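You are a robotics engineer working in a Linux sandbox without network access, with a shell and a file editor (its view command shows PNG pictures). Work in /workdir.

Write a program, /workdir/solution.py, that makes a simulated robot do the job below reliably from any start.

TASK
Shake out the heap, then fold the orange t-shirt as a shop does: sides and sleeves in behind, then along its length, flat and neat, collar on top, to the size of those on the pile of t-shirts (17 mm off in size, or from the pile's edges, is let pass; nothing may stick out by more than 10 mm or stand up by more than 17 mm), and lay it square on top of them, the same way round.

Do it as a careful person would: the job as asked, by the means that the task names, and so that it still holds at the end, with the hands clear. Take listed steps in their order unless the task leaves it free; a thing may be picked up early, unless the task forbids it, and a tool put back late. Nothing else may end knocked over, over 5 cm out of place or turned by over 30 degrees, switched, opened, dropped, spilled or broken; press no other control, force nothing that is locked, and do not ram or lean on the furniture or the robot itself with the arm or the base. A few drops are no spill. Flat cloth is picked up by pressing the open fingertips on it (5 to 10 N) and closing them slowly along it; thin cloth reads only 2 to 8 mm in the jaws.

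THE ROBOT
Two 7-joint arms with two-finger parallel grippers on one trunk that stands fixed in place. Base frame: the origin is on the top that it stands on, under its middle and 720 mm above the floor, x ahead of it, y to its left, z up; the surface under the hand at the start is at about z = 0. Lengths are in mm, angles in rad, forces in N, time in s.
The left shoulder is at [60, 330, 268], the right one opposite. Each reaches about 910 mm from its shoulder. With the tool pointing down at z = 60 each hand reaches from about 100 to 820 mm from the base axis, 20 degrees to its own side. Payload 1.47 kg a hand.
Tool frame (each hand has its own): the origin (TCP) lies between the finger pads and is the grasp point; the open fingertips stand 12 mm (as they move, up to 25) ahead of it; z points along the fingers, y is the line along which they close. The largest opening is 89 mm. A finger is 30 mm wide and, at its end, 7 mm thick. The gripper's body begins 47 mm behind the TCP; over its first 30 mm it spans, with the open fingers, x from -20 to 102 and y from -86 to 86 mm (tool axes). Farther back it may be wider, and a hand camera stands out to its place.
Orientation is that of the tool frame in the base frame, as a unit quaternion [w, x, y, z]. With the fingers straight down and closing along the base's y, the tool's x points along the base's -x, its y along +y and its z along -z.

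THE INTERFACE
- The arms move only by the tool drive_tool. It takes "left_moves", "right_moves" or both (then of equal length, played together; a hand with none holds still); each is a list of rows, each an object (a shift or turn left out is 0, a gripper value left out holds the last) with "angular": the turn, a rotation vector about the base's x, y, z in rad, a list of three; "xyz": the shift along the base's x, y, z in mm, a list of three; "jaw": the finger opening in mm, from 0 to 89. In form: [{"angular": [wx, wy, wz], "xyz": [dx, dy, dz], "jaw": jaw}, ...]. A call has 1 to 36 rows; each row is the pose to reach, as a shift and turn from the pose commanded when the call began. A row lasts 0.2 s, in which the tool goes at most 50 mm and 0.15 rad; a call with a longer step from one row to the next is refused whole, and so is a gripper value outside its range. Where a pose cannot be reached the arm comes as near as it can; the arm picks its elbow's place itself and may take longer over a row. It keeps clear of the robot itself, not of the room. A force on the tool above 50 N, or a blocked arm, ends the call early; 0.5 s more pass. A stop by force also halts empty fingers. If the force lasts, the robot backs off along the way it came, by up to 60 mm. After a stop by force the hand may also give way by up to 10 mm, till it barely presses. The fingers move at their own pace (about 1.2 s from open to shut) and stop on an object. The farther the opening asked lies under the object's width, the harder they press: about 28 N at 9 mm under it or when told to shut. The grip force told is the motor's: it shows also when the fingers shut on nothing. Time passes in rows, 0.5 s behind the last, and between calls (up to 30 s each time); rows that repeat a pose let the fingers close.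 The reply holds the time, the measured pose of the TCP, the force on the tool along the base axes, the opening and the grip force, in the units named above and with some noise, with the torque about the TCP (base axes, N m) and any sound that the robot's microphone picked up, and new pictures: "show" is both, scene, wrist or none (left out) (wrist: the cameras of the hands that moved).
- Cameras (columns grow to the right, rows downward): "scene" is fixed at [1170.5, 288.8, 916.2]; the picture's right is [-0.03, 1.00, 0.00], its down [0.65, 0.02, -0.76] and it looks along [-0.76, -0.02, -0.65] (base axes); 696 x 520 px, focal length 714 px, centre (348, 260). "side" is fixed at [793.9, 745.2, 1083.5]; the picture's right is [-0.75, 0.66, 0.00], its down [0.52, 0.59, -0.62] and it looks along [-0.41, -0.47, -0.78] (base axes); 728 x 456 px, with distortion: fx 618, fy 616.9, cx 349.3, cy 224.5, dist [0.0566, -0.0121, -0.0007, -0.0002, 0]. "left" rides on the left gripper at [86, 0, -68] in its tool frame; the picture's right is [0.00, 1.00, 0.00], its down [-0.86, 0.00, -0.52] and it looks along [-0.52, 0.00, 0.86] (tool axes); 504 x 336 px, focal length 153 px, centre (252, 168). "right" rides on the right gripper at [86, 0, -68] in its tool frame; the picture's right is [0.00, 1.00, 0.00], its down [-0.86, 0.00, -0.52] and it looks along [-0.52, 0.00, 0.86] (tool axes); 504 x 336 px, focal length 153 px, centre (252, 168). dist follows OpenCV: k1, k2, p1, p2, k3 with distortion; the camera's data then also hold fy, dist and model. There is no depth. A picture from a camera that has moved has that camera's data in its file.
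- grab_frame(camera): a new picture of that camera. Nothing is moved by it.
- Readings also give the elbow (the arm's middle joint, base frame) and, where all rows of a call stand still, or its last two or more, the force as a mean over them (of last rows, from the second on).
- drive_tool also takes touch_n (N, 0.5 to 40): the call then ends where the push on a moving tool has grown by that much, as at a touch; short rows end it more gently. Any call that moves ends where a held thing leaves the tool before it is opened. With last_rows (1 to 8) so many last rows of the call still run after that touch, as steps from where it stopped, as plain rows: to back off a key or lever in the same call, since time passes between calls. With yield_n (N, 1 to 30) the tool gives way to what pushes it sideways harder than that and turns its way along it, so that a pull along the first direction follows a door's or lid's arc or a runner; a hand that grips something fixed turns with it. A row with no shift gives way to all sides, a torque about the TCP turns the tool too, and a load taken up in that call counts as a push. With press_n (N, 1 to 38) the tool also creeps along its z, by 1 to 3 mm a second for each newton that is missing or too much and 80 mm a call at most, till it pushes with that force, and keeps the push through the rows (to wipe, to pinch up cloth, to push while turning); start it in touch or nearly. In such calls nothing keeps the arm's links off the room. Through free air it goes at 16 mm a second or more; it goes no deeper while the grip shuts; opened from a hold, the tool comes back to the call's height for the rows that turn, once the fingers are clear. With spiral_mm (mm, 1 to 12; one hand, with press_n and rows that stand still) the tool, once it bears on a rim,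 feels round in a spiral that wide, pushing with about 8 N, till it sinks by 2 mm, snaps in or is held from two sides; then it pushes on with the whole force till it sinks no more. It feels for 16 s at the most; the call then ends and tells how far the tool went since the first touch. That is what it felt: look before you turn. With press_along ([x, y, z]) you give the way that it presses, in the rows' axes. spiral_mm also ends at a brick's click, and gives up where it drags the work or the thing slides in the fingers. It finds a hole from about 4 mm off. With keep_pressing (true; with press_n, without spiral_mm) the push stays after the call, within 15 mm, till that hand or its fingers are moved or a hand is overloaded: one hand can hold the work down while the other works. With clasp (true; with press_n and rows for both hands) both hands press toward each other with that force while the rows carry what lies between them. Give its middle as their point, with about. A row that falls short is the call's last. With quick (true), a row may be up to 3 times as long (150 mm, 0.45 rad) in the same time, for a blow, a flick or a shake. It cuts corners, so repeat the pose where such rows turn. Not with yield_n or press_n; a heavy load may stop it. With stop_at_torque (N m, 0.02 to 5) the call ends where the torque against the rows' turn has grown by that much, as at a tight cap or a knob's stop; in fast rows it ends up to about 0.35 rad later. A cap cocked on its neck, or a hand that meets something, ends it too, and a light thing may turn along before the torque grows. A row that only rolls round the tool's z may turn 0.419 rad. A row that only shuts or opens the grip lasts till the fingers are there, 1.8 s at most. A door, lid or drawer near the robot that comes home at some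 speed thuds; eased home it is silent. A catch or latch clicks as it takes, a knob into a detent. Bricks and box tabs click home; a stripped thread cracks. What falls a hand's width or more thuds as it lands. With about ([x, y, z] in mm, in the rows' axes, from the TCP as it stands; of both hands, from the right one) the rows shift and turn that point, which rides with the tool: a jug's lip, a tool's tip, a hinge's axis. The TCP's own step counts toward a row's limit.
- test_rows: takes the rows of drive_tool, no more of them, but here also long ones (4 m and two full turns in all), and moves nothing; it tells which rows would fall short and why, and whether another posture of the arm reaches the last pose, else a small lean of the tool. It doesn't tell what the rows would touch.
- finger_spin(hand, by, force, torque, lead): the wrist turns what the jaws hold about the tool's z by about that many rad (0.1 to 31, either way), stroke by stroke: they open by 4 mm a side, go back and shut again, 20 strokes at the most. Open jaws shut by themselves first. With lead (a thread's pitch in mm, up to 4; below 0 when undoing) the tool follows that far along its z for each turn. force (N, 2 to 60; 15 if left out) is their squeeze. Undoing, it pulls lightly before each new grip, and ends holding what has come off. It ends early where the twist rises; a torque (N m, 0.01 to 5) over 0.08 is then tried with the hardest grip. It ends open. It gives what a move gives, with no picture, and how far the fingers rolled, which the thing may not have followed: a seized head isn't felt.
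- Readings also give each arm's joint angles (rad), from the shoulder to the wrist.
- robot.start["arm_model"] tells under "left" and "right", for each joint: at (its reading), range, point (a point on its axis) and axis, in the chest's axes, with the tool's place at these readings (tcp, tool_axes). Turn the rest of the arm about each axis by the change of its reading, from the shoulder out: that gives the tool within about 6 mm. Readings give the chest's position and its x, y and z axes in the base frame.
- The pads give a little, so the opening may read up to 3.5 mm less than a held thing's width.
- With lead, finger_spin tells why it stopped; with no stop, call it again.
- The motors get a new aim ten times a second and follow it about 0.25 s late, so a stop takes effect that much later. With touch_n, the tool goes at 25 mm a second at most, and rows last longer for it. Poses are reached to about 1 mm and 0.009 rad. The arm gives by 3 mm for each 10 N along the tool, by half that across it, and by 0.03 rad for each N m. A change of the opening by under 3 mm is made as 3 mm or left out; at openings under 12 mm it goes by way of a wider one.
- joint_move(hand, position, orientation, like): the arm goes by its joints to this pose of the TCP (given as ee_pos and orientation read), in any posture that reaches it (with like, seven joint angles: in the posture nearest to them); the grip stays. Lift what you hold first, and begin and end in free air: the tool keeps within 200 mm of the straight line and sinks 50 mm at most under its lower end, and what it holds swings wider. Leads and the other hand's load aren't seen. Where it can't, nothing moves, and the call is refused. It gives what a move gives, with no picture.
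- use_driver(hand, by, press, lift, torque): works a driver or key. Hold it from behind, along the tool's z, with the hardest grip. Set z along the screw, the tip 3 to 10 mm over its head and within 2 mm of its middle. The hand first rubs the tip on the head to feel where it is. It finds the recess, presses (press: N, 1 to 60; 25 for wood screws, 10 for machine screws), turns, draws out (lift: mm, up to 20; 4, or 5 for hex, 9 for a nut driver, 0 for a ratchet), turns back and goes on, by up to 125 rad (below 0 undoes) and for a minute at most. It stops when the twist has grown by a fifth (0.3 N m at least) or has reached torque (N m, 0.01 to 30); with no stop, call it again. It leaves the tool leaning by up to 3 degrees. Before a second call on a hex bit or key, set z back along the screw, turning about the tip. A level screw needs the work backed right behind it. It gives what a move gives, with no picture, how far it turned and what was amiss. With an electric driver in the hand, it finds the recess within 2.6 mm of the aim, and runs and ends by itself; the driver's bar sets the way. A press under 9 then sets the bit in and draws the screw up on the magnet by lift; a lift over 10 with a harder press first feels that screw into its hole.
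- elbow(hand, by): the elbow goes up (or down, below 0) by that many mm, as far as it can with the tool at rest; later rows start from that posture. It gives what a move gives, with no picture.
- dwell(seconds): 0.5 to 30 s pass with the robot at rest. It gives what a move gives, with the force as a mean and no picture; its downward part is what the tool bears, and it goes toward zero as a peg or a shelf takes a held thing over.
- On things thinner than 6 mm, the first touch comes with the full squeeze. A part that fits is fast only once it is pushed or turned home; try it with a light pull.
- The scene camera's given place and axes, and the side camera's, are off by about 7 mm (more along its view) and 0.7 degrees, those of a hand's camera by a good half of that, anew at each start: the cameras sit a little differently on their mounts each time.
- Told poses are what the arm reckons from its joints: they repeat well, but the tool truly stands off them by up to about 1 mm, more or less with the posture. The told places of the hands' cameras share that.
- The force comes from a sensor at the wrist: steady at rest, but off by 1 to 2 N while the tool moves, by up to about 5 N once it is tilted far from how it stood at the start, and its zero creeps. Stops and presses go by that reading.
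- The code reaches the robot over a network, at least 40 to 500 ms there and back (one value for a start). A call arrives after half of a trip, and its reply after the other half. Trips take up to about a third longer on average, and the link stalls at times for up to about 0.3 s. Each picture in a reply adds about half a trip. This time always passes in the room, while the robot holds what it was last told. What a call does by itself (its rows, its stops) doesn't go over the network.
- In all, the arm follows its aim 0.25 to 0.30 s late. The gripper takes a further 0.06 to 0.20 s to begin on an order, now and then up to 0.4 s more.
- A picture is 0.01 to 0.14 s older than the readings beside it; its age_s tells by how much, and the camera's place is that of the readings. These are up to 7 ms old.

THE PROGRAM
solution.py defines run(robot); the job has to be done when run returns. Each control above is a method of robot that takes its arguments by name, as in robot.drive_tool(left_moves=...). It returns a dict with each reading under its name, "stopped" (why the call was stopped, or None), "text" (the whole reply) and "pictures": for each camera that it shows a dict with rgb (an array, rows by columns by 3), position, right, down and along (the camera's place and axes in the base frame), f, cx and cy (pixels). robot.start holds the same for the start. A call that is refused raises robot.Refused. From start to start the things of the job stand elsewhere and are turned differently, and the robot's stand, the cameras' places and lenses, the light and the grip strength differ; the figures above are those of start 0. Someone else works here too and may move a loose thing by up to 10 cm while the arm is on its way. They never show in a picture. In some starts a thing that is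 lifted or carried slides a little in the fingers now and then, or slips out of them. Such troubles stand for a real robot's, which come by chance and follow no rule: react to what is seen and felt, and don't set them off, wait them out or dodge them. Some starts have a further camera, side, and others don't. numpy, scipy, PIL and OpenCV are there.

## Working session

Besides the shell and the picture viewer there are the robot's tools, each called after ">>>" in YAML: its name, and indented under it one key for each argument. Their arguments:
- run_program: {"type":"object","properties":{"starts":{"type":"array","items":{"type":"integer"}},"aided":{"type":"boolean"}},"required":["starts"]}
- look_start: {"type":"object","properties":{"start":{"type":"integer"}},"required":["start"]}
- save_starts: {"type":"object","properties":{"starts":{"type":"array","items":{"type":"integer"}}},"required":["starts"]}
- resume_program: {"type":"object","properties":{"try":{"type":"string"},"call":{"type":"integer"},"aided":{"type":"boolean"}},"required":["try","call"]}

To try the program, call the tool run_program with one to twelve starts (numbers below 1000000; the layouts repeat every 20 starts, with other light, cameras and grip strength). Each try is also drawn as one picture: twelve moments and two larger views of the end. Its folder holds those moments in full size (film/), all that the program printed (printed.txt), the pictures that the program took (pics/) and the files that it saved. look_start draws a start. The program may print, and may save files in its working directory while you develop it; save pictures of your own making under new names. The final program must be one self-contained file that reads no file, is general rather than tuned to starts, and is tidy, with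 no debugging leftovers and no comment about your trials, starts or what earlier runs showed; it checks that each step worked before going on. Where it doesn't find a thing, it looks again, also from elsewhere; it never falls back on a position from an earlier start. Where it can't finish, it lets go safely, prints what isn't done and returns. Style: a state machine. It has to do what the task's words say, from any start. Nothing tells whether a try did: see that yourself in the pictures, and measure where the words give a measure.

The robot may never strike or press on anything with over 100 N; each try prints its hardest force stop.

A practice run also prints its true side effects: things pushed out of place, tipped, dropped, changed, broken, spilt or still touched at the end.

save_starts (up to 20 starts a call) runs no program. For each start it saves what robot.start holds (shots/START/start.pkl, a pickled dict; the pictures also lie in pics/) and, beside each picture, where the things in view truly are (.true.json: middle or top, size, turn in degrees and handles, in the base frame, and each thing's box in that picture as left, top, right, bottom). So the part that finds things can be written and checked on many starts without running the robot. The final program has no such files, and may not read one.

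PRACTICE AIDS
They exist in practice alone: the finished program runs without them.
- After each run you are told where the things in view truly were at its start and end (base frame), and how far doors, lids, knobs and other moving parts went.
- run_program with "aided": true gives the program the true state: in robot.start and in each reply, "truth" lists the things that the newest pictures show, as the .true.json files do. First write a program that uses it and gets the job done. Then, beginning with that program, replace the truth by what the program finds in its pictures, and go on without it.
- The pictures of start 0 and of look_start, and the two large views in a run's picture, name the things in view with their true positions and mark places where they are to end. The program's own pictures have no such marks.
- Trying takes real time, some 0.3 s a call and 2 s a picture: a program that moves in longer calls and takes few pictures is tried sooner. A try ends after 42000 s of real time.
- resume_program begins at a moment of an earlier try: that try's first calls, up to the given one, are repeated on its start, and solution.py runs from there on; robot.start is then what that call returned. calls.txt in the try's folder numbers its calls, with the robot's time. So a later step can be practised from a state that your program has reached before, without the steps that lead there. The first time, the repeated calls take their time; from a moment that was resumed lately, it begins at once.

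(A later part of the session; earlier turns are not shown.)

```bash
cd /workdir; cat src/a_head.py src/b_arm.py
```

```text
"""Shakes out the orange t-shirt, folds it as a shop does and lays it on the pile.

Lengths are in mm, angles in rad, forces in N, all in the robot's base frame.
"""
import itertools
from dataclasses import dataclass, replace

import cv2
import numpy as np
from scipy import ndimage
from scipy.optimize import least_squares
from scipy.spatial.transform import Rotation

HANDS = ("left", "right")
UP = np.array([0.0, 0.0, 1.0])


class Setback(Exception):
    """A step did not work out; the state machine looks again and carries on from what it sees."""


# ---------------------------------------------------------------- plane geometry

def unit(v):
    v = np.asarray(v, float)
    return v / np.maximum(np.linalg.norm(v, axis=-1, keepdims=True), 1e-9)


def heading(v):
    v = np.asarray(v, float)
    return np.arctan2(v[..., 1], v[..., 0])


def direction(angle):
    return np.stack([np.cos(angle), np.sin(angle)], -1)


def left_of(v):
    v = np.asarray(v, float)
    return np.stack([-v[..., 1], v[..., 0]], -1)


def wrap(angle, period=2 * np.pi):
    return (angle + period / 2) % period - period / 2


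def length(v):
    return np.linalg.norm(v, axis=-1)


def at_height(xy, z):
    xy = np.asarray(xy, float)[..., :2]
    return np.concatenate([xy, np.broadcast_to(z, xy.shape[:-1])[..., None]], -1)


@dataclass
class Frame:
    """A place on the table with a forward direction; local points are (ahead, to the left)."""
    origin: np.ndarray
    angle: float

    @property
    def ahead(self):
        return direction(self.angle)

    @property
    def left(self):
        return left_of(self.ahead)

    def world(self, local):
        local = np.asarray(local, float)
        return self.origin + local[..., :1] * self.ahead + local[..., 1:2] * self.left

    def local(self, points):
        offset = np.asarray(points, float)[..., :2] - self.origin
        return np.stack([offset @ self.ahead, offset @ self.left], -1)


@dataclass
class Box(Frame):
    """A rectangle about its origin, up to a height."""
    size: np.ndarray = None
    top: float = 0.0

    def distance(self, points):
        """Signed distance in the plane from the outline, below 0 inside."""
        over = np.abs(self.local(points)) - self.size / 2
        return length(np.maximum(over, 0)) + np.minimum(over.max(-1), 0)

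    def corners(self):
        return self.world(np.array([[1, 1], [1, -1], [-1, -1], [-1, 1]]) * self.size / 2)


# ---------------------------------------------------------------- the arms' shape and reach

# (link, from, to, radius) with all joints at zero; from the shoulder, y toward the robot's middle
LINK_CAPSULES = [
    (0, (0, 0, -225), (0, 0, -110), 48), (1, (0, 0, -60), (0, 0, -60), 50), (1, (0, -12, 0), (0, 30, 0), 50),
    (2, (0, 76, 0), (0, 70, 95), 43), (2, (0, 30, 130), (0, 0, 190), 44),
    (3, (10, 0, 245), (52, 0, 293), 45),
    (4, (52, -62, 293), (-15, -55, 365), 40), (4, (-25, -15, 410), (-25, 0, 460), 42),
    (5, (-25, -20, 500), (-25, -58, 545), 38), (5, (-25, -68, 590), (-25, -66, 635), 38),
    (6, (-25, 0, 635), (-60, 0, 630), 44), (6, (-101, 0, 622), (-101, 0, 735), 45)]
# (centre in the tool frame, radius), with the fingers half open
HAND_BALLS = [((0, 22, -85), 42), ((0, -22, -85), 42), ((-26, 0, -92), 28), ((48, 0, -100), 26), ((81, 0, -76), 26),
              ((0, 46, -45), 24), ((0, -46, -45), 24), ((0, 16, 6), 17), ((0, -16, 6), 17)]
POST_BALLS = ([((0, 0, 15), 46)] + [((x, 0, 60), 38) for x in (18, -30, -85)]
              + [((-48, 0, z), 26) for z in range(100, 900, 40)])
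JOINT_MM = 200.0     # what a radian of room at a joint's limit counts as, in mm of clearance


def rotation_vectors(matrices):
    return Rotation.from_matrix(matrices.reshape(-1, 3, 3)).as_rotvec().reshape(matrices.shape[:-1])


def rotation_matrices(vectors):
    return Rotation.from_rotvec(vectors.reshape(-1, 3)).as_matrix().reshape(vectors.shape + (3,))


def ball_gap(centres, radii, others, other_radii):
    """The smallest gap between two sets of balls; leading axes are broadcast."""
    a, b = centres.astype(np.float32), others.astype(np.float32)
    a = np.concatenate([-2 * a, np.einsum("...i,...i", a, a)[..., None] + 1, np.ones_like(a[..., :1])], -1)
    b = np.concatenate([b, np.ones_like(b[..., :1]), np.einsum("...i,...i", b, b)[..., None]], -1)
    gaps = np.sqrt(a @ np.ascontiguousarray(np.swapaxes(b, -1, -2)))
    gaps -= (radii[:, None] + other_radii).astype(np.float32)
    return gaps.reshape(gaps.shape[:-2] + (-1,)).min(-1).astype(float)


class Arm:
    """Kinematics of one arm for many postures at once."""

    def __init__(self, start, hand):
        model, chest = start["arm_model"][hand], np.array(start["chest position"], float)
        axes = np.array(start["chest axes"], float)
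        self.limits = np.array(model["range"], float)
        self._set(np.array(model["point"]) @ axes + chest, np.array(model["axis"]) @ axes,
                  np.array(model["tcp"]) @ axes + chest, (np.array(model["tool_axes"]) @ axes).T)
        turns, shifts = self._links(-np.array([model["at"]], float))
        self._set(*(part[0] for part in self._geometry(turns, shifts)))
        self.shoulder = self.points[0]
        inward = np.array([1, -np.sign(self.shoulder[1]), 1])
        balls = []
        for link, a, b, radius in LINK_CAPSULES:
            count = int(np.ceil(length(np.subtract(b, a)) / (1.3 * radius))) + 1
            balls += [(link, self.shoulder + p * inward, radius) for p in np.linspace(a, b, count)]
        balls += [(7, self.tcp + self.tool @ centre, radius) for centre, radius in HAND_BALLS]
        self.ball_link, self.ball_centre, self.radii = (np.array(part) for part in zip(*balls))
        self.is_finger = np.arange(len(balls)) >= len(balls) - 2

    def _set(self, points, axes, tcp, tool):
        self.points, self.axes, self.tcp = points, unit(axes), tcp
        self.tool = Rotation.from_matrix(tool).as_matrix()
        self.cross = np.cross(np.eye(3)[None], self.axes[:, None])

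    def _links(self, q):
        turns, shifts = np.empty((len(q), 8, 3, 3)), np.zeros((len(q), 8, 3))
        turns[:, 0] = np.eye(3)
        own = (np.eye(3) + np.sin(q)[..., None, None] * self.cross
               + (1 - np.cos(q))[..., None, None] * (self.cross @ self.cross))
        for i in range(7):
            turns[:, i + 1] = turns[:, i] @ own[:, i]
            shifts[:, i + 1] = shifts[:, i] + (turns[:, i] - turns[:, i + 1]) @ self.points[i]
        return turns, shifts

    def _geometry(self, turns, shifts):
        points = np.einsum("nkij,kj->nki", turns[:, :7], self.points) + shifts[:, :7]
        axes = np.einsum("nkij,kj->nki", turns[:, :7], self.axes)
        return points, axes, turns[:, 7] @ self.tcp + shifts[:, 7], turns[:, 7] @ self.tool

    def pose(self, q):
        return self._geometry(*self._links(q))[2:]

    def balls(self, q):
        turns, shifts = self._links(q.reshape(-1, 7))
        centres = np.concatenate([self.ball_centre[self.ball_link == link] @ np.swapaxes(turns[:, link], 1, 2)
                                  + shifts[:, link, None] for link in range(8)], 1)
        return centres.reshape(q.shape[:-1] + centres.shape[1:])

    def step(self, q, position, turn, rounds=3):
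        """The postures that the controller reaches from q, and by how many mm they miss."""
        for i in range(rounds + 1):
            points, axes, tcp, tool = self._geometry(*self._links(q))
            miss = turn @ np.swapaxes(tool, 1, 2)
            error = np.concatenate([(position - tcp) / 1000, np.stack(
                [miss[:, 2, 1] - miss[:, 1, 2], miss[:, 0, 2] - miss[:, 2, 0], miss[:, 1, 0] - miss[:, 0, 1]], 1) / 2], 1)
            if i == rounds:
                return q, 1000 * length(error[:, :3]) + 150 * length(error[:, 3:])
            jacobian = np.concatenate([np.cross(axes, tcp[:, None] - points) / 1000, axes], 2)
            gram = np.swapaxes(jacobian, 1, 2) @ jacobian + 1e-4 * np.eye(6)
            change = (jacobian @ np.linalg.solve(gram, error[..., None]))[..., 0]
            q = q + change * np.minimum(1, 0.6 / np.maximum(np.abs(change).max(1, keepdims=True), 1e-9))

    def posture(self, position, turn):
        """Elbow-up postures with the arm in one upright plane, and by how many mm they miss."""
        upper, fore, hand = np.diff([self.points[1], self.points[3], self.points[5], self.tcp], axis=0)[:, ::2]
        wrist = position - turn[:, :, 2] * hand[1] - self.shoulder
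        azimuth = heading(wrist)
        lean = np.arctan2((turn[:, :2, 2] * direction(azimuth)).sum(1), -turn[:, 2, 2])
        out, up = length(wrist[:, :2]) + hand[0] * np.cos(lean), wrist[:, 2] + hand[0] * np.sin(lean)
        a, b = length(upper), length(fore)
        bend = np.arccos(np.clip((out ** 2 + up ** 2 - a * a - b * b) / (2 * a * b), -0.95, 0.99))
        q = np.zeros((len(position), 7))
        q[:, 0] = azimuth * self.axes[0, 2]
        q[:, 1] = np.arctan2(out, up) - np.arctan2(b * np.sin(bend), a + b * np.cos(bend)) - np.arctan2(*upper)
        q[:, 3] = bend + np.arctan2(*upper) - np.arctan2(*fore)
        q[:, 5] = np.pi - lean - q[:, 1] - q[:, 3]
        roll = np.swapaxes(self.pose(q)[1], 1, 2) @ turn
        q[:, 6] = heading(roll[:, :2, 0]) * (self.axes[6] @ self.tool[:, 2])
        return self.step(q, position, turn, 4)

    def follow(self, positions, turns):
        """The postures along paths (paths by steps by ...), and by how many mm they miss."""
        reached = [self.posture(positions[:, 0], turns[:, 0])]
        for i in range(1, positions.shape[1]):
            reached.append(self.step(reached[-1][0], positions[:, i], turns[:, i]))
        return (np.stack(part, 1) for part in zip(*reached))

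    def joint_room(self, q):
        """Room to the joints' limits and to the stretched elbow, in mm of clearance."""
        room = np.minimum(q - self.limits[:, 0], self.limits[:, 1] - q).min(-1)
        return JOINT_MM * np.minimum(room, q[..., 3] - 0.6)

    def self_gap(self, balls):
        near, far = self.ball_link <= 2, self.ball_link >= 6
        return ball_gap(balls[..., near, :], self.radii[near], balls[..., far, :], self.radii[far])
```

```bash
cd /workdir; cat src/c_plan.py
```

```text
# ---------------------------------------------------------------- planning of hand paths
# A track is an array of keys, each [x, y of the fingertips, height of their lowest corner, heading of the closing
# line, lean of the fingers along that line and across it, 1 where the hand may lean any way, opening of the jaws].

TIP = 25.0               # from the TCP to the half-shut fingertips
FINGER_WIDTH, FINGER_THICKNESS = 30.0, 7.0
MOST_PITCH = 0.55
FURNITURE_TOP = 320.0    # the arms stay above this wherever the floor is not seen beside the table
SAFE = 0.0               # margins are in mm beyond the clearance that is asked for
COMFORT, AMPLE = 14.0, 25.0
TIGHTEST = -8.0          # the least margin with which a path is still taken; the balls are then just apart
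# how far a hand may be turned, leant and pitched away from its track, to gain room
TAKING_PLAY, CARRYING_PLAY, DROPPING_PLAY = (0.5, 0.0, 0.5), (0.7, 0.8, 0.6), (0.5, 0.35, 0.5)


def other_hand(hand):
    return HANDS[1 - HANDS.index(hand)]


def worth(margin):
    """Clearance is worth having up to a point, and lacking it costs dearly."""
    return np.where(margin < SAFE, 3 * margin - 10 - 100 * (margin < TIGHTEST), 0.6 * np.minimum(margin, AMPLE))


def key(xy, z, closing, lean=0.0, pitch=0.0, free=0.0, opening=0.0):
    xy = np.asarray(xy, float)
    return np.stack(np.broadcast_arrays(xy[..., 0], xy[..., 1], z, closing, lean, pitch, free, opening), -1).astype(float)


def track(*keys):
    return np.stack(np.broadcast_arrays(*keys), -2)


def raised(keys, by):
    return keys + by * np.eye(8)[2]


def opened(keys, opening):
    return keys + (opening - keys[..., 7:]) * np.eye(8)[7]


def turned(keys, by):
    """The same fingertip path and lean with the hand turned about the upright."""
    by = np.asarray(by)[..., None]
    keys = keys + by * np.eye(8)[3]
    keys[..., 4:6] = keys[..., 4:6] * np.cos(by) - left_of(keys[..., 4:6]) * np.sin(by)
    return keys


def subdivide(keys, counts):
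    parts = [keys[..., i, None, :] + (keys[..., i + 1, None, :] - keys[..., i, None, :])
             * (np.arange(1, n + 1) / n)[:, None] for i, n in enumerate(counts) if n]
    return np.concatenate([keys[..., :1, :]] + parts, -2)


def steps_between(keys, mm=80.0, rad=0.35):
    """Into how many steps each leg is cut for checking; legs that hardly move are left out."""
    change = np.diff(keys, axis=-2)
    need = np.maximum(length(change[..., :3]) / mm, length(change[..., 3:6]) / rad)
    return np.ceil(need.max(tuple(range(need.ndim - 1))) - 0.15).astype(int)


def corner_drop(turns, opening):
    """How far the lowest corner of the fingertips lies under their middle."""
    return np.abs(turns[..., 2, 0]) * FINGER_WIDTH / 2 + np.abs(turns[..., 2, 1]) * (opening / 2 + FINGER_THICKNESS)


def tool_poses(arm, keys):
    """TCP positions and orientations for keys, leaning as far as the arm's reach asks for."""
    offset = keys[..., :2] - arm.shoulder[:2]
    radial, closing = unit(offset), direction(keys[..., 3])
    across = left_of(closing)
    wished = keys[..., 4:5] * closing + keys[..., 5:6] * across
    leans = np.linspace(-0.9, 1.2, 43)
    out = length(offset)[..., None] - 272 * np.sin(leans) - 76 * np.cos(leans)
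    up = keys[..., 2:3] + 272 * np.cos(leans) - 76 * np.sin(leans) - arm.shoulder[2]
    span = np.hypot(out, up)
    extra = leans - (wished * radial).sum(-1, keepdims=True)
    strain = np.maximum(np.maximum(span - 615, 195 - span), np.maximum(130 - out, 0)) + 25 * np.abs(extra)
    weight = np.exp(strain.min(-1, keepdims=True) - strain)
    need = (weight * extra).sum(-1) / weight.sum(-1)
    share = (radial * across).sum(-1)
    pitch = np.clip(need * share / np.maximum(share ** 2, 0.3), -MOST_PITCH - keys[..., 5], MOST_PITCH - keys[..., 5])
    free = keys[..., 6:7]
    lean = wished + (1 - free) * pitch[..., None] * across + free * need[..., None] * radial
    upright = np.stack([at_height(across, 0), at_height(closing, 0), np.broadcast_to(-UP, keys[..., :3].shape)], -1)
    turns = rotation_matrices(at_height(-left_of(lean), 0)) @ upright
    return keys[..., :3] - TIP * turns[..., 2] + corner_drop(turns, keys[..., 7])[..., None] * UP, turns


def leaning_apart(tracks):
    """Hands that work close together point at each other a little, which keeps the wrists apart."""
    tracks = [t.copy() for t in tracks]
    for own, other in itertools.permutations(tracks, 2):
        toward = other[..., :2] - own[..., :2]
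        lean = np.clip((200 - length(toward)) / 300, 0, 0.25)
        own[..., 5] += lean * (unit(toward) * left_of(direction(own[..., 3]))).sum(-1)
    return tracks


@dataclass
class Plan:
    """The track of each hand that works, and the postures in which both arms begin."""
    keys: dict
    starts: dict
    margin: float
    cost: float

    @property
    def score(self):
        return worth(self.margin) - self.cost

    @property
    def promise(self):
        """The score to be hoped for once the hands have been leant out of the way."""
        return min(self.margin, AMPLE) / 2 + 2 * min(self.margin + 50, 0) - self.cost


class Planner:
    """Rates paths by their clearance from the room, the pile and the robot itself."""

    def __init__(self, start):
        self.arms = {hand: Arm(start, hand) for hand in HANDS}
        self.post = np.array([c for c, _ in POST_BALLS], float), np.array([r for _, r in POST_BALLS], float)
        self.room = None
        self.pile = None
        self.rests = {hand: self._rest_postures(hand) for hand in HANDS}

    def clearance(self, hand, q):
        """The margins of each posture, one for each kind of obstacle, and the arm's balls."""
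        arm = self.arms[hand]
        balls = arm.balls(q)
        moving = arm.ball_link >= 2
        centres, radii, finger = balls[..., moving, :], arm.radii[moving], arm.is_finger[moving]
        bottom = centres[..., 2] - radii
        gaps = [arm.joint_room(q) - 6, arm.self_gap(balls) - 15, ball_gap(centres, radii, *self.post) - 12,
                np.where(finger, np.inf, 2 * bottom - 4).min(-1)]
        if self.room is not None:
            beside = self.room.furniture_distance(centres) - radii - 10
            gaps.append(np.maximum(beside, bottom - FURNITURE_TOP)[..., arm.ball_link[moving] > 2].min(-1))
        if self.pile is not None:
            gap = np.maximum(self.pile.distance(centres) - radii, bottom - self.pile.top)
            gaps.append(np.where(finger, 4 * gap + 40, 2 * gap - 4).min(-1))
        return np.stack(gaps, -1), balls

    def between_arms(self, balls):
        return ball_gap(balls["left"], self.arms["left"].radii, balls["right"], self.arms["right"].radii) - 10

    def rate(self, hand, keys, counts):
        """Margins (by path, step and kind), first postures and balls for a batch of one hand's tracks."""
        postures, miss = self.arms[hand].follow(*tool_poses(self.arms[hand], subdivide(keys, counts)))
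        margins, balls = self.clearance(hand, postures)
        return np.concatenate([margins, AMPLE + 5 - 10 * miss[..., None]], -1), postures[:, 0], balls

    def options(self, tracks, turns=(0.0, np.pi), orders=None):
        """All plans for each of a batch of jobs; tracks holds one or two arrays (jobs by keys by 8).

        The hands may swap tracks, and each may be turned by any of turns.
        """
        tracks, jobs = leaning_apart(tracks), len(tracks[0])
        counts = steps_between(np.array(tracks))
        variants = [np.concatenate([turned(t, turn) for turn in turns]) for t in tracks]
        found = [[] for _ in range(jobs)]
        for hands in orders or itertools.permutations(HANDS, len(tracks)):
            rated = {hand: (keys, *self.rate(hand, keys, counts)) for hand, keys in zip(hands, variants)}
            for choice in itertools.product(range(len(turns)), repeat=len(hands)):
                keys, margins, starts, balls = ({hand: rated[hand][part][c * jobs:(c + 1) * jobs] for hand, c in zip(hands, choice)}
                                                for part in range(4))
                cost = sum(0.5 * np.abs(starts[hand][:, 6]) + 12 * abs(wrap(turns[c], np.pi)) for hand, c in zip(hands, choice))
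                if len(hands) == 2:
                    gap = self.between_arms(balls).min(-1)
                else:
                    idle = other_hand(hands[0])
                    gaps = self.between_arms({**balls, idle: self.arms[idle].balls(self.rests[idle])[:, None, None]}).min(-1)
                    rest = np.argmax(np.minimum(gaps, 2 * AMPLE), 0)
                    gap, starts[idle] = gaps[rest, np.arange(jobs)], self.rests[idle][rest]
                margin = np.min([gap] + [m.min((1, 2)) for m in margins.values()], 0)
                for job in range(jobs):
                    found[job].append(Plan({hand: k[job] for hand, k in keys.items()},
                                           {hand: q[job] for hand, q in starts.items()}, margin[job], cost[job]))
        return found

    def promises(self, tracks, **freedom):
        """For each of a batch of jobs, what its best plan promises."""
        return np.array([max(plan.promise for plan in plans) for first in range(0, len(tracks[0]), 18)
                         for plans in self.options([t[first:first + 18] for t in tracks], **freedom)])

    def ease(self, plan):
        """Turns and leans the hands, key by key, as little as gives their tracks room."""
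        hands, keys = list(plan.keys), np.array(list(plan.keys.values()))
        last = keys.shape[1] - 7
        phase = np.clip(np.arange(keys.shape[1]) - 3, 0, last)
        spread = np.array([TAKING_PLAY] + [CARRYING_PLAY] * (last - 1) + [DROPPING_PLAY])
        counts = steps_between(keys)
        counts[3:-3] = np.maximum(counts[3:-3], 3)
        resting = {hand: self.arms[hand].balls(q) for hand, q in plan.starts.items()}

        def try_out(xs):
            change = (np.tanh(xs).reshape(len(xs), len(hands), -1, 3) * spread)[:, :, phase]
            eased = turned(keys, change[..., 0])
            eased[..., 4:6] += change[..., 1:]
            rated = [self.rate(hand, eased[:, i], counts) for i, hand in enumerate(hands)]
            gaps = self.between_arms({**resting, **{hand: r[2] for hand, r in zip(hands, rated)}})
            margins = np.concatenate([gaps] + [r[0].reshape(len(xs), -1) for r in rated], 1)
            lack = np.maximum(COMFORT - margins, 0)
            return np.concatenate([lack * (1 + np.minimum(lack, 30) / 10), 6 * xs], 1), eased

        def slopes(x):
            misses = try_out(x + 0.05 * np.eye(len(x) + 1, len(x)))[0]
            return (misses[:-1] - misses[-1]).T / 0.05

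        x = least_squares(lambda x: try_out(x[None])[0][0], np.zeros(len(hands) * spread.size), slopes, max_nfev=12, ftol=0.02).x
        return self.checked(replace(plan, keys=dict(zip(hands, try_out(x[None])[1][0])), cost=plan.cost + np.tanh(x) @ np.tanh(x)))

    def checked(self, plan):
        """The plan with its margin found in small steps."""
        counts = steps_between(np.array(list(plan.keys.values())), 30.0, 0.13)
        balls, starts, margins = {hand: self.arms[hand].balls(q) for hand, q in plan.starts.items()}, dict(plan.starts), []
        for hand, keys in plan.keys.items():
            own, (starts[hand],), balls[hand] = self.rate(hand, keys[None], counts)
            margins.append(own.min())
        return Plan(plan.keys, starts, min(self.between_arms(balls).min(), *margins), plan.cost)

    def best_plan(self, jobs, costs=0.0, tries=4, **freedom):
        """The best plan for any of several jobs, each a list of tracks; and that job's number."""
        plans = []
        options = self.options([np.array(role) for role in zip(*jobs)], **freedom)
        for number, cost in enumerate(np.broadcast_to(costs, len(jobs))):
            plans += [(replace(plan, cost=plan.cost + cost), number) for plan in options[number]]
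        plan, number = max(plans, key=lambda entry: entry[0].score)
        best = self.checked(plan), number
        for plan, number in sorted(plans, key=lambda entry: -entry[0].promise)[:tries]:
            if best[0].score < worth(COMFORT) - plan.cost - 6:
                best = max(best, (self.ease(plan), number), key=lambda entry: entry[0].score)
        return best

    def posture(self, hand, keys):
        return self.arms[hand].posture(*tool_poses(self.arms[hand], keys))[0]

    def lookout(self, hand, radius=380, inward=0.2, z=440, turn=0.3, pitch=0.4):
        """A high pose from which the hand's camera overlooks the table."""
        shoulder = self.arms[hand].shoulder[:2]
        side = -np.sign(shoulder[1])
        return key(shoulder + radius * direction(side * inward), z, side * (inward + turn) - np.pi / 2, pitch=pitch, free=1)

    def _rest_postures(self, hand):
        return self.posture(hand, np.array([self.lookout(hand), self.lookout(hand, 380, -0.45, 450, 0.9, 0.3),
                                            self.lookout(hand, 270, -0.1, 560, 0.3, 0.2), self.lookout(hand, 420, -1.1, 480, 0.9, 0.3)]))

    def route(self, now, goals):
        """Legs (hand, posture) that take the arms, one at a time, to their goals; and the route's margin."""
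        known = {}

        def leg_margin(hand, start, end, other):
            name = hand, start.tobytes(), end.tobytes(), other.tobytes()
            if name not in known:
                postures = np.linspace(start, end, 14)
                margins, balls = self.clearance(hand, postures)
                heights = self.arms[hand].pose(postures)[0][:, 2]
                gaps = self.between_arms({hand: balls, other_hand(hand): self.arms[other_hand(hand)].balls(other)})
                margins = np.minimum(margins.min(-1), gaps)
                known[name] = min(margins.min() - min(margins[0], 0), heights.min() - min(*heights[[0, -1]], 170) + 35)
            return known[name]

        best = -np.inf, None, None
        for detours in sorted(itertools.product(range(5), repeat=2), key=np.count_nonzero):
            for first, then in itertools.product(itertools.permutations(HANDS), repeat=2):
                steps = [(hand, self.rests[hand][i - 1]) for hand, i in zip(first, detours) if i]
                state, legs, margin = dict(now), [], AMPLE
                for hand, end in steps + [(hand, goals[hand]) for hand in then]:
                    if np.abs(end - state[hand]).max() > 0.03:
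                        margin = min(margin, leg_margin(hand, state[hand], end, state[other_hand(hand)]))
                        state[hand] = end
                        legs.append((hand, end))
                best = max(best, (worth(margin) - 4 * len(legs), margin, legs), key=lambda route: route[0])
            if best[1] > AMPLE / 2:
                break
        return best[2], best[1]
```

```bash
cd /workdir; cat src/d_see.py src/e_move.py
```

```text
# ---------------------------------------------------------------- seeing

FLOOR_Z = -720.0
PILE_TOP = 42.0
ORANGE = 0.41            # redness half way between the table's and the shirt's


class Camera:
    """The place and lens with which a picture was taken."""

    def __init__(self, picture):
        self.told = {name: value for name, value in picture.items() if name != "rgb"}
        self.remount(np.zeros(6))

    def remount(self, error):
        """Corrects the camera's told place by a shift and a turn in its own axes."""
        axes = np.array([self.told[name] for name in ("right", "down", "along")], float)
        self.position = np.array(self.told["position"], float) + error[:3] @ axes
        self.axes = Rotation.from_rotvec(error[3:]).as_matrix() @ axes

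    def project(self, points):
        p = self.told
        local = (np.asarray(points, np.float32) - self.position.astype(np.float32)) @ self.axes.T.astype(np.float32)
        flat = local[..., :2] / np.maximum(local[..., 2:], 1.0)
        seen = local[..., 2] > 1.0
        if p.get("dist") is not None:
            k1, k2, p1, p2, k3 = p["dist"]
            x, y, r2 = flat[..., 0], flat[..., 1], np.minimum((flat ** 2).sum(-1), 4)
            flat = flat * (1 + r2 * (k1 + r2 * (k2 + r2 * k3)))[..., None] + np.stack(
                [2 * p1 * x * y + p2 * (r2 + 2 * x * x), p1 * (r2 + 2 * y * y) + 2 * p2 * x * y], -1)
            seen &= r2 < 1.5
        pixels = flat * np.float32([p["f"], p.get("fy") or p["f"]]) + np.float32([p["cx"] - 0.5, p["cy"] - 0.5])
        return np.where(seen[..., None], np.clip(pixels, -10, 5000), -10).astype(np.float32)

    def on_table(self, pixels):
        """Where the rays of a hand camera's pixels meet the table's plane."""
        p = self.told
        rays = at_height((pixels - [p["cx"] - 0.5, p["cy"] - 0.5]) / p["f"], 1.0) @ self.axes
        return self.position[:2] - rays[:, :2] * self.position[2] / rays[:, 2:]


class View(Camera):
    """A picture, sorted by colour against the table's green."""

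    def __init__(self, picture):
        super().__init__(picture)
        rgb = cv2.GaussianBlur(np.asarray(picture["rgb"], np.float32), (0, 0), 0.6) + 4
        red, blue = np.log(rgb[..., 0] / rgb[..., 1]), np.log(rgb[..., 2] / rgb[..., 1])
        green = (red < -0.12) & (blue < 0) & (blue > -0.5) & (rgb[..., 1] > 50)
        cast = (np.median(red[green]), np.median(blue[green])) if green.sum() > 1500 else (-0.26, -0.23)
        red, blue, lit = red - cast[0], blue - cast[1], rgb.max(-1) > 42
        self.greenness = rgb[..., 1] - rgb[..., 0]
        self.brightness = rgb.mean(-1)
        self.redness = np.where(lit, red + 0.5 * blue, 0.2).astype(np.float32)
        self.table = lit & (red < 0.13) & (np.abs(blue) < 0.2) & (red + blue < 0.24)
        self.yellow = lit & (red > 0.15) & (blue < -0.3) & (self.redness < 0.3)
        self.pale = (rgb.max(-1) > 90) & (red > 0.12) & (blue < -0.04) & (self.redness < 0.36)
        self.grey = lit & (red > 0.14) & (blue > 0.06) & (self.redness < ORANGE)

    def sample(self, image, pixels, outside=0.0):
        return cv2.remap(np.asarray(image, np.float32), pixels, None, cv2.INTER_LINEAR, borderValue=outside)


class Chart:
    """A square grid on a level plane, on which pictures are laid as seen from straight above."""

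    def __init__(self, centre, reach, step):
        self.corner, self.step = np.asarray(centre, float) - reach, step
        ticks = np.arange(0, 2 * reach, step, dtype=np.float32)
        self.points = np.stack(np.meshgrid(ticks, ticks), -1) + self.corner.astype(np.float32)

    def read(self, image, points, outside=0):
        cells = np.round((np.asarray(points)[..., :2] - self.corner) / self.step).astype(int)
        inside = ((cells >= 0) & (cells < len(image))).all(-1)
        cells = np.clip(cells, 0, len(image) - 1)
        return np.where(inside, image[cells[..., 1], cells[..., 0]], outside)

    def disc(self, mm):
        return cv2.getStructuringElement(cv2.MORPH_ELLIPSE, (2 * int(mm / self.step) + 1,) * 2)

    def opened(self, mask, mm):
        return cv2.morphologyEx(mask.astype(np.uint8), cv2.MORPH_OPEN, self.disc(mm)) > 0

    def closed(self, mask, mm):
        return cv2.morphologyEx(mask.astype(np.uint8), cv2.MORPH_CLOSE, self.disc(mm)) > 0

    def blob(self, mask):
        """The largest patch of a mask with its holes filled, and its outline; None if there is none."""
        contours, _ = cv2.findContours(mask.astype(np.uint8), cv2.RETR_EXTERNAL, cv2.CHAIN_APPROX_NONE)
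        contour = max(contours, key=cv2.contourArea, default=None)
        if contour is None or cv2.contourArea(contour) * self.step ** 2 < 2000:
            return None
        filled = cv2.drawContours(np.zeros(mask.shape, np.uint8), [contour], -1, 1, -1) > 0
        return Patch(self, filled, contour[:, 0] * self.step + self.corner)


@dataclass
class Patch:
    """A thing's shape from above."""
    chart: Chart
    mask: np.ndarray
    outline: np.ndarray
    print_mask: np.ndarray = None

    @property
    def area(self):
        return self.mask.sum() * self.chart.step ** 2

    @property
    def centre(self):
        return self.chart.points[self.mask].mean(0).astype(float)

    @property
    def print_area(self):
        return self.print_mask.sum() * self.chart.step ** 2

    def covers(self, points):
        return self.chart.read(self.mask, points) > 0

    def extent(self, frame, stations, axis, sign):
        """How far the shape reaches along one of a frame's axes, at stations on the other; NaN where it is absent."""
        ticks = np.arange(-600, 600, 1.0)
        local = np.stack(np.broadcast_arrays(ticks * sign, np.asarray(stations, float)[:, None]), -1)
        inside = self.covers(frame.world(local[..., ::-1] if axis else local))
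        return np.where(inside.any(1), sign * (ticks[-1 - inside[:, ::-1].argmax(1)] + 0.5), np.nan)


def fit_line(stations, values):
    """Offset and slope of a line through most of the values."""
    stations, values = np.asarray(stations, float)[np.isfinite(values)], values[np.isfinite(values)]
    if len(values) < 3:
        raise Setback("an edge of the shirt is not to be seen")
    i, j = np.triu_indices(len(values), max(1, len(values) // 4))
    slope = np.median((values[j] - values[i]) / (stations[j] - stations[i]))
    return np.median(values - slope * stations), slope


def square_up(patch, angle):
    """The rectangle of a folded shirt, from its two long edges and its ends."""
    frame = Frame(patch.centre, angle)
    for _ in range(2):
        ahead = frame.local(patch.outline)[:, 0]
        stations = np.linspace(ahead.min() + 25, ahead.max() - 45, 20)
        (left, left_slope), (right, right_slope) = (fit_line(stations, patch.extent(frame, stations, 1, s)) for s in (1, -1))
        frame = Frame(frame.world([0, (left + right) / 2]), frame.angle + np.arctan((left_slope + right_slope) / 2))
    across = np.linspace(-0.4, 0.4, 33) * (left - right)
    front = np.nanpercentile(patch.extent(frame, across, 0, 1), 92)
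    back = np.nanmedian(patch.extent(frame, across, 0, -1))
    return Box(frame.world([(front + back) / 2, 0]), frame.angle, np.array([front - back, left - right]))


def collar_sign(patch, box):
    """Above 0 if the neck and the sloping shoulders are at the box's front end, below 0 if at its back."""
    across = np.linspace(-0.44, 0.44, 23) * box.size[1]
    ends = [sign * patch.extent(box, across, 0, sign) for sign in (1, -1)]
    neck, middle, shoulder = (np.abs(np.abs(across) / box.size[1] - share) < 0.05 for share in (0.27, 0.0, 0.44))
    front, back = (2 * np.nanmean(end[neck]) - np.nanmean(end[middle]) - np.nanmean(end[shoulder]) for end in ends)
    return front - back


def find_pile(view, near):
    """The pile as a box that points where its collars point."""
    chart = Chart(near, 260, 1.0)
    pixels = view.project(at_height(chart.points, PILE_TOP - 8))
    top = chart.blob(chart.opened(view.sample(view.yellow, pixels) > 0.5, 4))
    if top is None or not 20000 < top.area < 70000:
        return None
    _, (a, b), degrees = cv2.minAreaRect(top.outline.astype(np.float32))
    angle = np.radians(degrees) + (np.pi / 2 if b > a else 0)
    box = square_up(top, angle)
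    box = square_up(top, box.angle + (np.pi if collar_sign(top, box) < 0 else 0))
    box.top = PILE_TOP
    return box if top.area > 0.86 * box.size.prod() and 1.08 < box.size[0] / box.size[1] < 1.4 else None


def find_shirt(views, table, pile, near, reach=480, z=3.0, step=1.5):
    """The orange shirt on the table, from the first view; the others fill in what it can't see
    and cut off what stands up and so hides the table behind it."""
    chart = Chart(near, reach, step)
    shape = chart.points.shape[:2]
    cloth, pale, known, bare = (np.zeros(shape, bool) for _ in range(4))
    for view in views:
        pixels = view.project(at_height(chart.points, z))
        own_cloth, own_pale = view.sample(view.redness, pixels) > ORANGE, view.sample(view.pale, pixels) > 0.5
        own_bare = view.sample(view.table, pixels) > 0.5
        cloth |= own_cloth & ~known
        pale |= own_pale & ~known
        known |= chart.closed(own_cloth | own_pale | own_bare, 5)
        bare |= cv2.erode(own_bare.astype(np.uint8), chart.disc(5 + z / 2)) > 0
    cloth &= (table.distance(chart.points) < -3) & ~bare
    pale = chart.opened(pale & chart.closed(cloth, 30) & (pile.distance(chart.points) > 25), 3)
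    patch = chart.blob(chart.opened(cloth | chart.closed(cloth | pale, 3) & (cv2.dilate(pale.astype(np.uint8), chart.disc(6)) > 0), 3))
    if patch is not None:
        patch.print_mask = pale & patch.mask
    return patch


class Room:
    """The table's outline, the furniture beside it, and the hand cameras' true places on their mounts."""

    def __init__(self, views):
        self.mounts = {hand: np.zeros(6) for hand in HANDS}
        self.edge_points = []
        self.table = self._rough_table([view for _, view in views])
        for reach in (45, 20):
            self.edge_points = []
            for hand, view in views:
                self._measure_edges(hand, view, reach)
            self._adjust()
            for hand, view in views:
                view.remount(self.mounts[hand])
        self.chart = Chart([200, 0], 1100, 10.0)
        self.furniture = ndimage.distance_transform_edt(~self._find_furniture([view for _, view in views]), 10.0) - 5

    def furniture_distance(self, points):
        cells = np.moveaxis((points[..., :2] - self.chart.corner) / self.chart.step, -1, 0)
        return ndimage.map_coordinates(self.furniture, cells[::-1], order=1, mode="nearest")

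    def add(self, hand, view):
        view.remount(self.mounts[hand])
        self._measure_edges(hand, view, 14)
        self._adjust()
        view.remount(self.mounts[hand])

    @staticmethod
    def _rough_table(views):
        chart = Chart([0, 0], 1300, 6.0)
        green, other = (np.zeros(chart.points.shape[:2]) for _ in range(2))
        for view in views:
            pixels = view.project(at_height(chart.points, 0))
            green += view.sample(view.table, pixels)
            other += view.sample(view.redness > ORANGE, pixels)
        top = chart.blob(chart.opened((green > 0.5) & (green > other), 20))
        if top is None:
            raise Setback("the table is not to be seen")
        edge = top.outline[chart.read(cv2.dilate(other, chart.disc(20)), top.outline) > 0.5]

        def rectangle(angle):
            local = Frame(np.zeros(2), angle).local(top.outline)
            low, high = np.percentile(local, [2, 98], 0)
            return Box(Frame(np.zeros(2), angle).world((low + high) / 2), angle, high - low)

        return max(map(rectangle, np.radians(np.arange(0, 90, 0.5))),
                   key=lambda box: np.exp(-(box.distance(edge) / 15) ** 2).sum())

    def _sides(self, spacing):
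        """For each side of the table: its number, points along it, and the way out."""
        corners = self.table.corners()
        for side, (a, b) in enumerate(zip(corners, np.roll(corners, -1, 0))):
            yield side, np.linspace(a, b, int(length(b - a) / spacing) + 1), left_of(unit(b - a))

    def _measure_edges(self, hand, view, reach):
        across = np.arange(-reach - 12, reach + 13.0)
        for side, points, outward in self._sides(20):
            points = points[2:-2][length(points[2:-2] - view.position[:2]) < 1.4 * view.position[2]]
            if len(points) == 0:
                continue
            pixels = view.project(at_height(points[:, None] + across[:, None] * outward, 0))
            profile = view.sample(view.greenness, pixels, np.nan)
            inner, outer = profile[:, :7].mean(1), profile[:, -7:].mean(1)
            clean = ((view.sample(view.table, pixels)[:, :7].min(1) > 0.9) & np.isfinite(profile).all(1)
                     & (view.sample(view.redness, pixels)[:, -7:].min(1) > ORANGE))
            share = np.clip((profile - outer[:, None]) / np.maximum(inner - outer, 1)[:, None], 0.2, 0.8)
            crossing = across[0] - 0.5 + ((share - 0.2) / 0.6).sum(1)
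            if clean.sum() < 8:
                continue
            stations = length(points - points[0])
            offset, slope = fit_line(stations[clean], crossing[clean])
            straight = clean & (np.abs(crossing - offset - slope * stations) < 1.5)
            if straight.sum() >= max(8, 0.6 * clean.sum()) and abs(slope) < 0.04:
                ends = np.flatnonzero(straight)[[0, -1]]
                found = points[ends] + (offset + slope * stations[ends, None]) * outward
                self.edge_points.append((hand, Camera(view.told), side, view.project(at_height(found, 0)).astype(float)))

    def _adjust(self):
        """Fits the table's sides and both mounts so that all pictures agree on the table's edges."""
        outward = self.table.angle + np.array([0, -0.5, 1, 0.5]) * np.pi
        offsets = direction(outward) @ self.table.origin + self.table.size[[0, 1, 0, 1]] / 2
        spread = np.tile([3.0] * 3 + [0.006] * 3, 2)

        def misses(x):
            found = []
            for hand, camera, side, pixels in self.edge_points:
                camera.remount((x[5:] * spread).reshape(2, 6)[HANDS.index(hand)])
                normal = direction(outward[side] + x[4] / 500)
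                found.append((camera.on_table(pixels) @ normal - offsets[side] - x[side]) / 1.2)
            found = np.concatenate(found + [[]])
            return np.concatenate([x[5:], x[:5] / 100, found / (1 + found ** 2 / 4) ** 0.25])

        guess = np.concatenate([np.zeros(5), np.concatenate([self.mounts[hand] for hand in HANDS]) / spread])
        x = least_squares(misses, guess, max_nfev=12).x
        misses(x)
        self.mounts = dict(zip(HANDS, (x[5:] * spread).reshape(2, 6)))
        reach, angle = offsets + x[:4], self.table.angle + x[4] / 500
        middle = Frame(np.zeros(2), angle).world([(reach[0] - reach[2]) / 2, (reach[3] - reach[1]) / 2])
        self.table = Box(middle, angle, np.array([reach[0] + reach[2], reach[1] + reach[3]]))

    def _find_furniture(self, views):
        """Everything beyond those stretches of the table's edge beside which no picture shows the floor,
        and a hand's width more, since furniture overhangs its feet."""
        blocked = np.zeros(self.chart.points.shape[:2], bool)
        away = np.arange(20, 400, 20.0)
        for _, points, outward in self._sides(10):
            free = np.zeros(len(points), bool)
            floor = at_height(points[:, None] + away[:, None] * outward, FLOOR_Z)
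            for view in views:
                pixels = view.project(floor)
                passing = view.position + (floor - view.position) * view.position[2] / (view.position[2] - FLOOR_Z)
                redness = view.sample(view.redness, pixels, np.nan)
                visible = (self.table.distance(passing) > 12) & np.isfinite(redness)
                free |= (visible.sum(1) >= 4) & (((redness > ORANGE) & visible).sum(1) > 0.75 * visible.sum(1))
            free = ndimage.minimum_filter(ndimage.median_filter(free, 9, mode="nearest"), 21, mode="nearest")
            offset = self.chart.points - points[0]
            place = np.round(offset @ unit(points[-1] - points[0]) / length(points[1] - points[0])).astype(int)
            blocked |= (offset @ outward > 0) & ~free[np.clip(place, 0, len(free) - 1)] & (place >= 0) & (place < len(free))
        return blocked


# ---------------------------------------------------------------- moving

FAST, STEADY, SLOW = 48.0, 32.0, 16.0     # mm in a row
WIDE = 89.0
PRESS = 7.0
HOVER = 130.0
CAMERA_PLACE = np.array([86.0, 0.0, -68.0])                          # of a hand's camera, in the tool frame
CAMERA_AXES = np.array([[0, 1, 0], [-0.86, 0, -0.52], [-0.52, 0, 0.86]])    # its right, down and along


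class Hands:
    """The two hands: their readings, paths of rows, and travel through free air."""

    def __init__(self, robot, planner):
        self.robot, self.planner, self.reading = robot, planner, dict(robot.start)
        self.force_zero = {hand: np.zeros(3) for hand in HANDS}

    def joints(self, hand):
        return np.array(self.reading[hand + "_joint angles"], float)

    def width(self, hand):
        return float(self.reading[hand + "_width"])

    def force(self, hand):
        return np.array(self.reading[hand + "_wrist_force"], float) - self.force_zero[hand]

    def pose(self, hand):
        """The pose that the hand is told to hold: where it presses, a little below where it is."""
        w, x, y, z = self.reading[hand + "_orientation"]
        give = max(self.force(hand)[2] - 1.0, 0.0) / 2.2
        return np.array(self.reading[hand + "_ee_pos"], float) - give * UP, Rotation.from_quat([x, y, z, w]).as_matrix()

    def fingertips(self, hand):
        position, turn = self.pose(hand)
        return position + TIP * turn[:, 2] - corner_drop(turn, self.width(hand)) * UP

    def drive(self, rows, **options):
        """One call of rows; returns why it was stopped, if it was."""
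        try:
            reply = self.robot.drive_tool(**{hand + "_moves": moves for hand, moves in rows.items()}, **options)
        except self.robot.Refused as refusal:
            raise Setback(f"a move was refused ({refusal})")
        self.reading.update(reply)
        return reply["stopped"]

    def set_jaws(self, opening, hands=HANDS):
        hands = [hand for hand in hands if abs(self.width(hand) - opening) > 3.5]
        if hands:
            self.drive({hand: [{"jaw": float(opening)}] for hand in hands})

    def _leg(self, hand, start, end, count):
        """Poses from the key start, or from where the hand is, to the key end."""
        arm = self.planner.arms[hand]
        if start is not None:
            return tool_poses(arm, np.linspace(start, end, count + 1))
        (position, turn), (last_position, last_turn) = self.pose(hand), tool_poses(arm, end)
        shares = np.linspace(0, 1, count + 1)[:, None]
        return (position + shares * (last_position - position),
                rotation_matrices(shares * rotation_vectors(last_turn @ turn.T)) @ turn)

    def follow(self, keys, paces, **options):
        """Takes the hands through their keys, each at its pace; returns why it was stopped."""
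        rows, most_turn = {hand: [] for hand in keys}, 0.4 if options.get("quick") else 0.135
        for i, pace in enumerate(np.broadcast_to(paces, len(next(iter(keys.values()))))):
            for count in range(1, 200):
                legs = {hand: self._leg(hand, k[i - 1] if i else None, k[i], count) for hand, k in keys.items()}
                if all(length(np.diff(p, axis=0)).max() <= pace
                       and length(rotation_vectors(r[1:] @ np.swapaxes(r[:-1], 1, 2))).max() <= most_turn for p, r in legs.values()):
                    break
            for hand, (positions, turns) in legs.items():
                rows[hand] += [(position, turn, keys[hand][i, 7]) for position, turn in zip(positions[1:], turns[1:])]
        origins = {hand: self.pose(hand) for hand in keys}
        for first in range(0, len(rows[next(iter(keys))]), 36):
            call = {hand: [] for hand in keys}
            for hand, (origin, facing) in list(origins.items()):
                for position, turn, jaw in rows[hand][first:first + 36]:
                    call[hand].append({"xyz": (position - origin).tolist(), "jaw": float(jaw),
                                       "angular": rotation_vectors(turn @ facing.T).tolist()})
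                    origins[hand] = position, turn
            stopped = self.drive(call, **options)
            if stopped:
                return stopped
        return None

    def shake(self, swing, times, hands=HANDS):
        rows = [{"xyz": [float(v) for v in swing]}, {"xyz": [0.0, 0.0, 0.0]}] * times
        return self.drive({hand: rows for hand in hands}, quick=True)

    def press(self, hands):
        """Presses the open fingertips on the cloth."""
        for _ in range(5):
            light = [hand for hand in hands if not 4.5 < self.force(hand)[2] < 12]
            if not light:
                return
            self.drive({hand: [{}] * 3 for hand in light}, press_n=PRESS, press_along=[0.0, 0.0, -1.0])
        raise Setback("the fingertips find nothing to press on")

    def rise(self, height):
        """Takes hands that are lower than this straight up."""
        lifts = {hand: height - self.fingertips(hand)[2] for hand in HANDS if self.fingertips(hand)[2] < height - 15}
        if lifts:
            shares = np.linspace(0, 1, int(max(lifts.values()) / FAST) + 2)[1:]
            self.drive({hand: [{"xyz": [0.0, 0.0, float(lift * share)]} for share in shares] for hand, lift in lifts.items()})

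    def way_to(self, goals):
        return self.planner.route({hand: self.joints(hand) for hand in HANDS}, goals)

    def travel(self, goals):
        """Takes the empty hands through free air to these postures."""
        legs, margin = self.way_to(goals)
        if margin < TIGHTEST:
            raise Setback("the arms have no clear way")
        for hand, posture in legs:
            self._joint_move(hand, posture)
        self.force_zero = {hand: np.array(self.reading[hand + "_wrist_force"], float) for hand in HANDS}

    def _joint_move(self, hand, posture, splits=2):
        (position,), (turn,) = self.planner.arms[hand].pose(posture[None])
        x, y, z, w = Rotation.from_matrix(turn).as_quat()
        try:
            reply = self.robot.joint_move(hand=hand, position=position.tolist(), like=posture.tolist(),
                                          orientation=[float(v) for v in (w, x, y, z)])
        except self.robot.Refused as refusal:
            if not splits:
                raise Setback(f"the {hand} arm can't get there ({refusal})")
            self._joint_move(hand, (self.joints(hand) + posture) / 2, splits - 1)
            return self._joint_move(hand, posture, splits - 1)
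        self.reading.update(reply)
        if reply["stopped"] or length(self.pose(hand)[0] - position) > 15:
            raise Setback(f"the {hand} arm did not arrive ({reply['stopped']})")


class Eyes:
    """Takes pictures from suitable places and keeps what is known of the room."""

    def __init__(self, robot, hands, planner):
        self.robot, self.hands, self.planner = robot, hands, planner
        self.room = None

    def snap(self, hand):
        view = View(self.robot.grab_frame(camera=hand)["pictures"][hand])
        if self.room is not None:
            self.room.add(hand, view)
        return view

    def survey(self):
        """Looks all round from above; learns the room and returns the views."""
        self.hands.rise(400)
        self.hands.set_jaws(WIDE)
        views, self.room = [], None
        for turn, pitch in ((-1.4, 0.0), (1.3, 0.15), (-0.5, 0.55), (0.3, 0.4)):
            self.hands.travel({hand: self.planner.posture(hand, self.planner.lookout(hand, turn=turn, pitch=pitch)[None])[0]
                               for hand in HANDS})
            views += [(hand, self.snap(hand)) for hand in HANDS]
        self.room = self.planner.room = Room(views)
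        return [view for _, view in views[::-1]]

    def look(self, centre, size):
        """Views of a spot: first from straight above it, then from where the other hand waits."""
        height, back = np.clip(0.75 * size + 150, 300, 520), max(0.5 * size - 130, 0) + 25
        facings, pitches, backs = (part.ravel() for part in np.meshgrid(np.arange(8) * np.pi / 4, (0.55, 0.25), (back, back + 130)))
        keys = key(centre - backs[:, None] * direction(facings), height - 124, facings - np.pi / 2, pitch=pitches, free=1)
        rim = at_height(centre + (0.55 * size + 20) * direction(np.arange(12) * np.pi / 6), 0)

        def merit(plan):
            (hand,) = plan.keys
            (position,), (turn,) = self.planner.arms[hand].pose(plan.starts[hand][None])
            camera = position + turn @ CAMERA_PLACE
            right, down, along = CAMERA_AXES @ turn.T @ (rim - camera).T
            cut_off = np.max([np.abs(right) - 1.5 * along, -down - along, down - 0.3 * along], 0).clip(0).max()
            return (worth(plan.margin) - 0.5 * cut_off - 0.1 * length(camera[:2] - centre)
                    - 3 * np.abs(plan.starts[hand][[2, 4, 6]]).sum())

        plans = [plan for options in self.planner.options([keys[:, None]], turns=(0.0,)) for plan in options]
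        plan = self.reachable(sorted(plans, key=merit, reverse=True)[:4])
        self.hands.travel(plan.starts)
        self.hands.set_jaws(WIDE)
        (hand,) = plan.keys
        return [self.snap(hand), self.snap(other_hand(hand))]

    def reachable(self, plans):
        for plan in plans:
            if plan.margin >= TIGHTEST and self.hands.way_to(plan.starts)[1] >= TIGHTEST:
                return plan
        raise Setback("no hand gets above the spot to look at")
```

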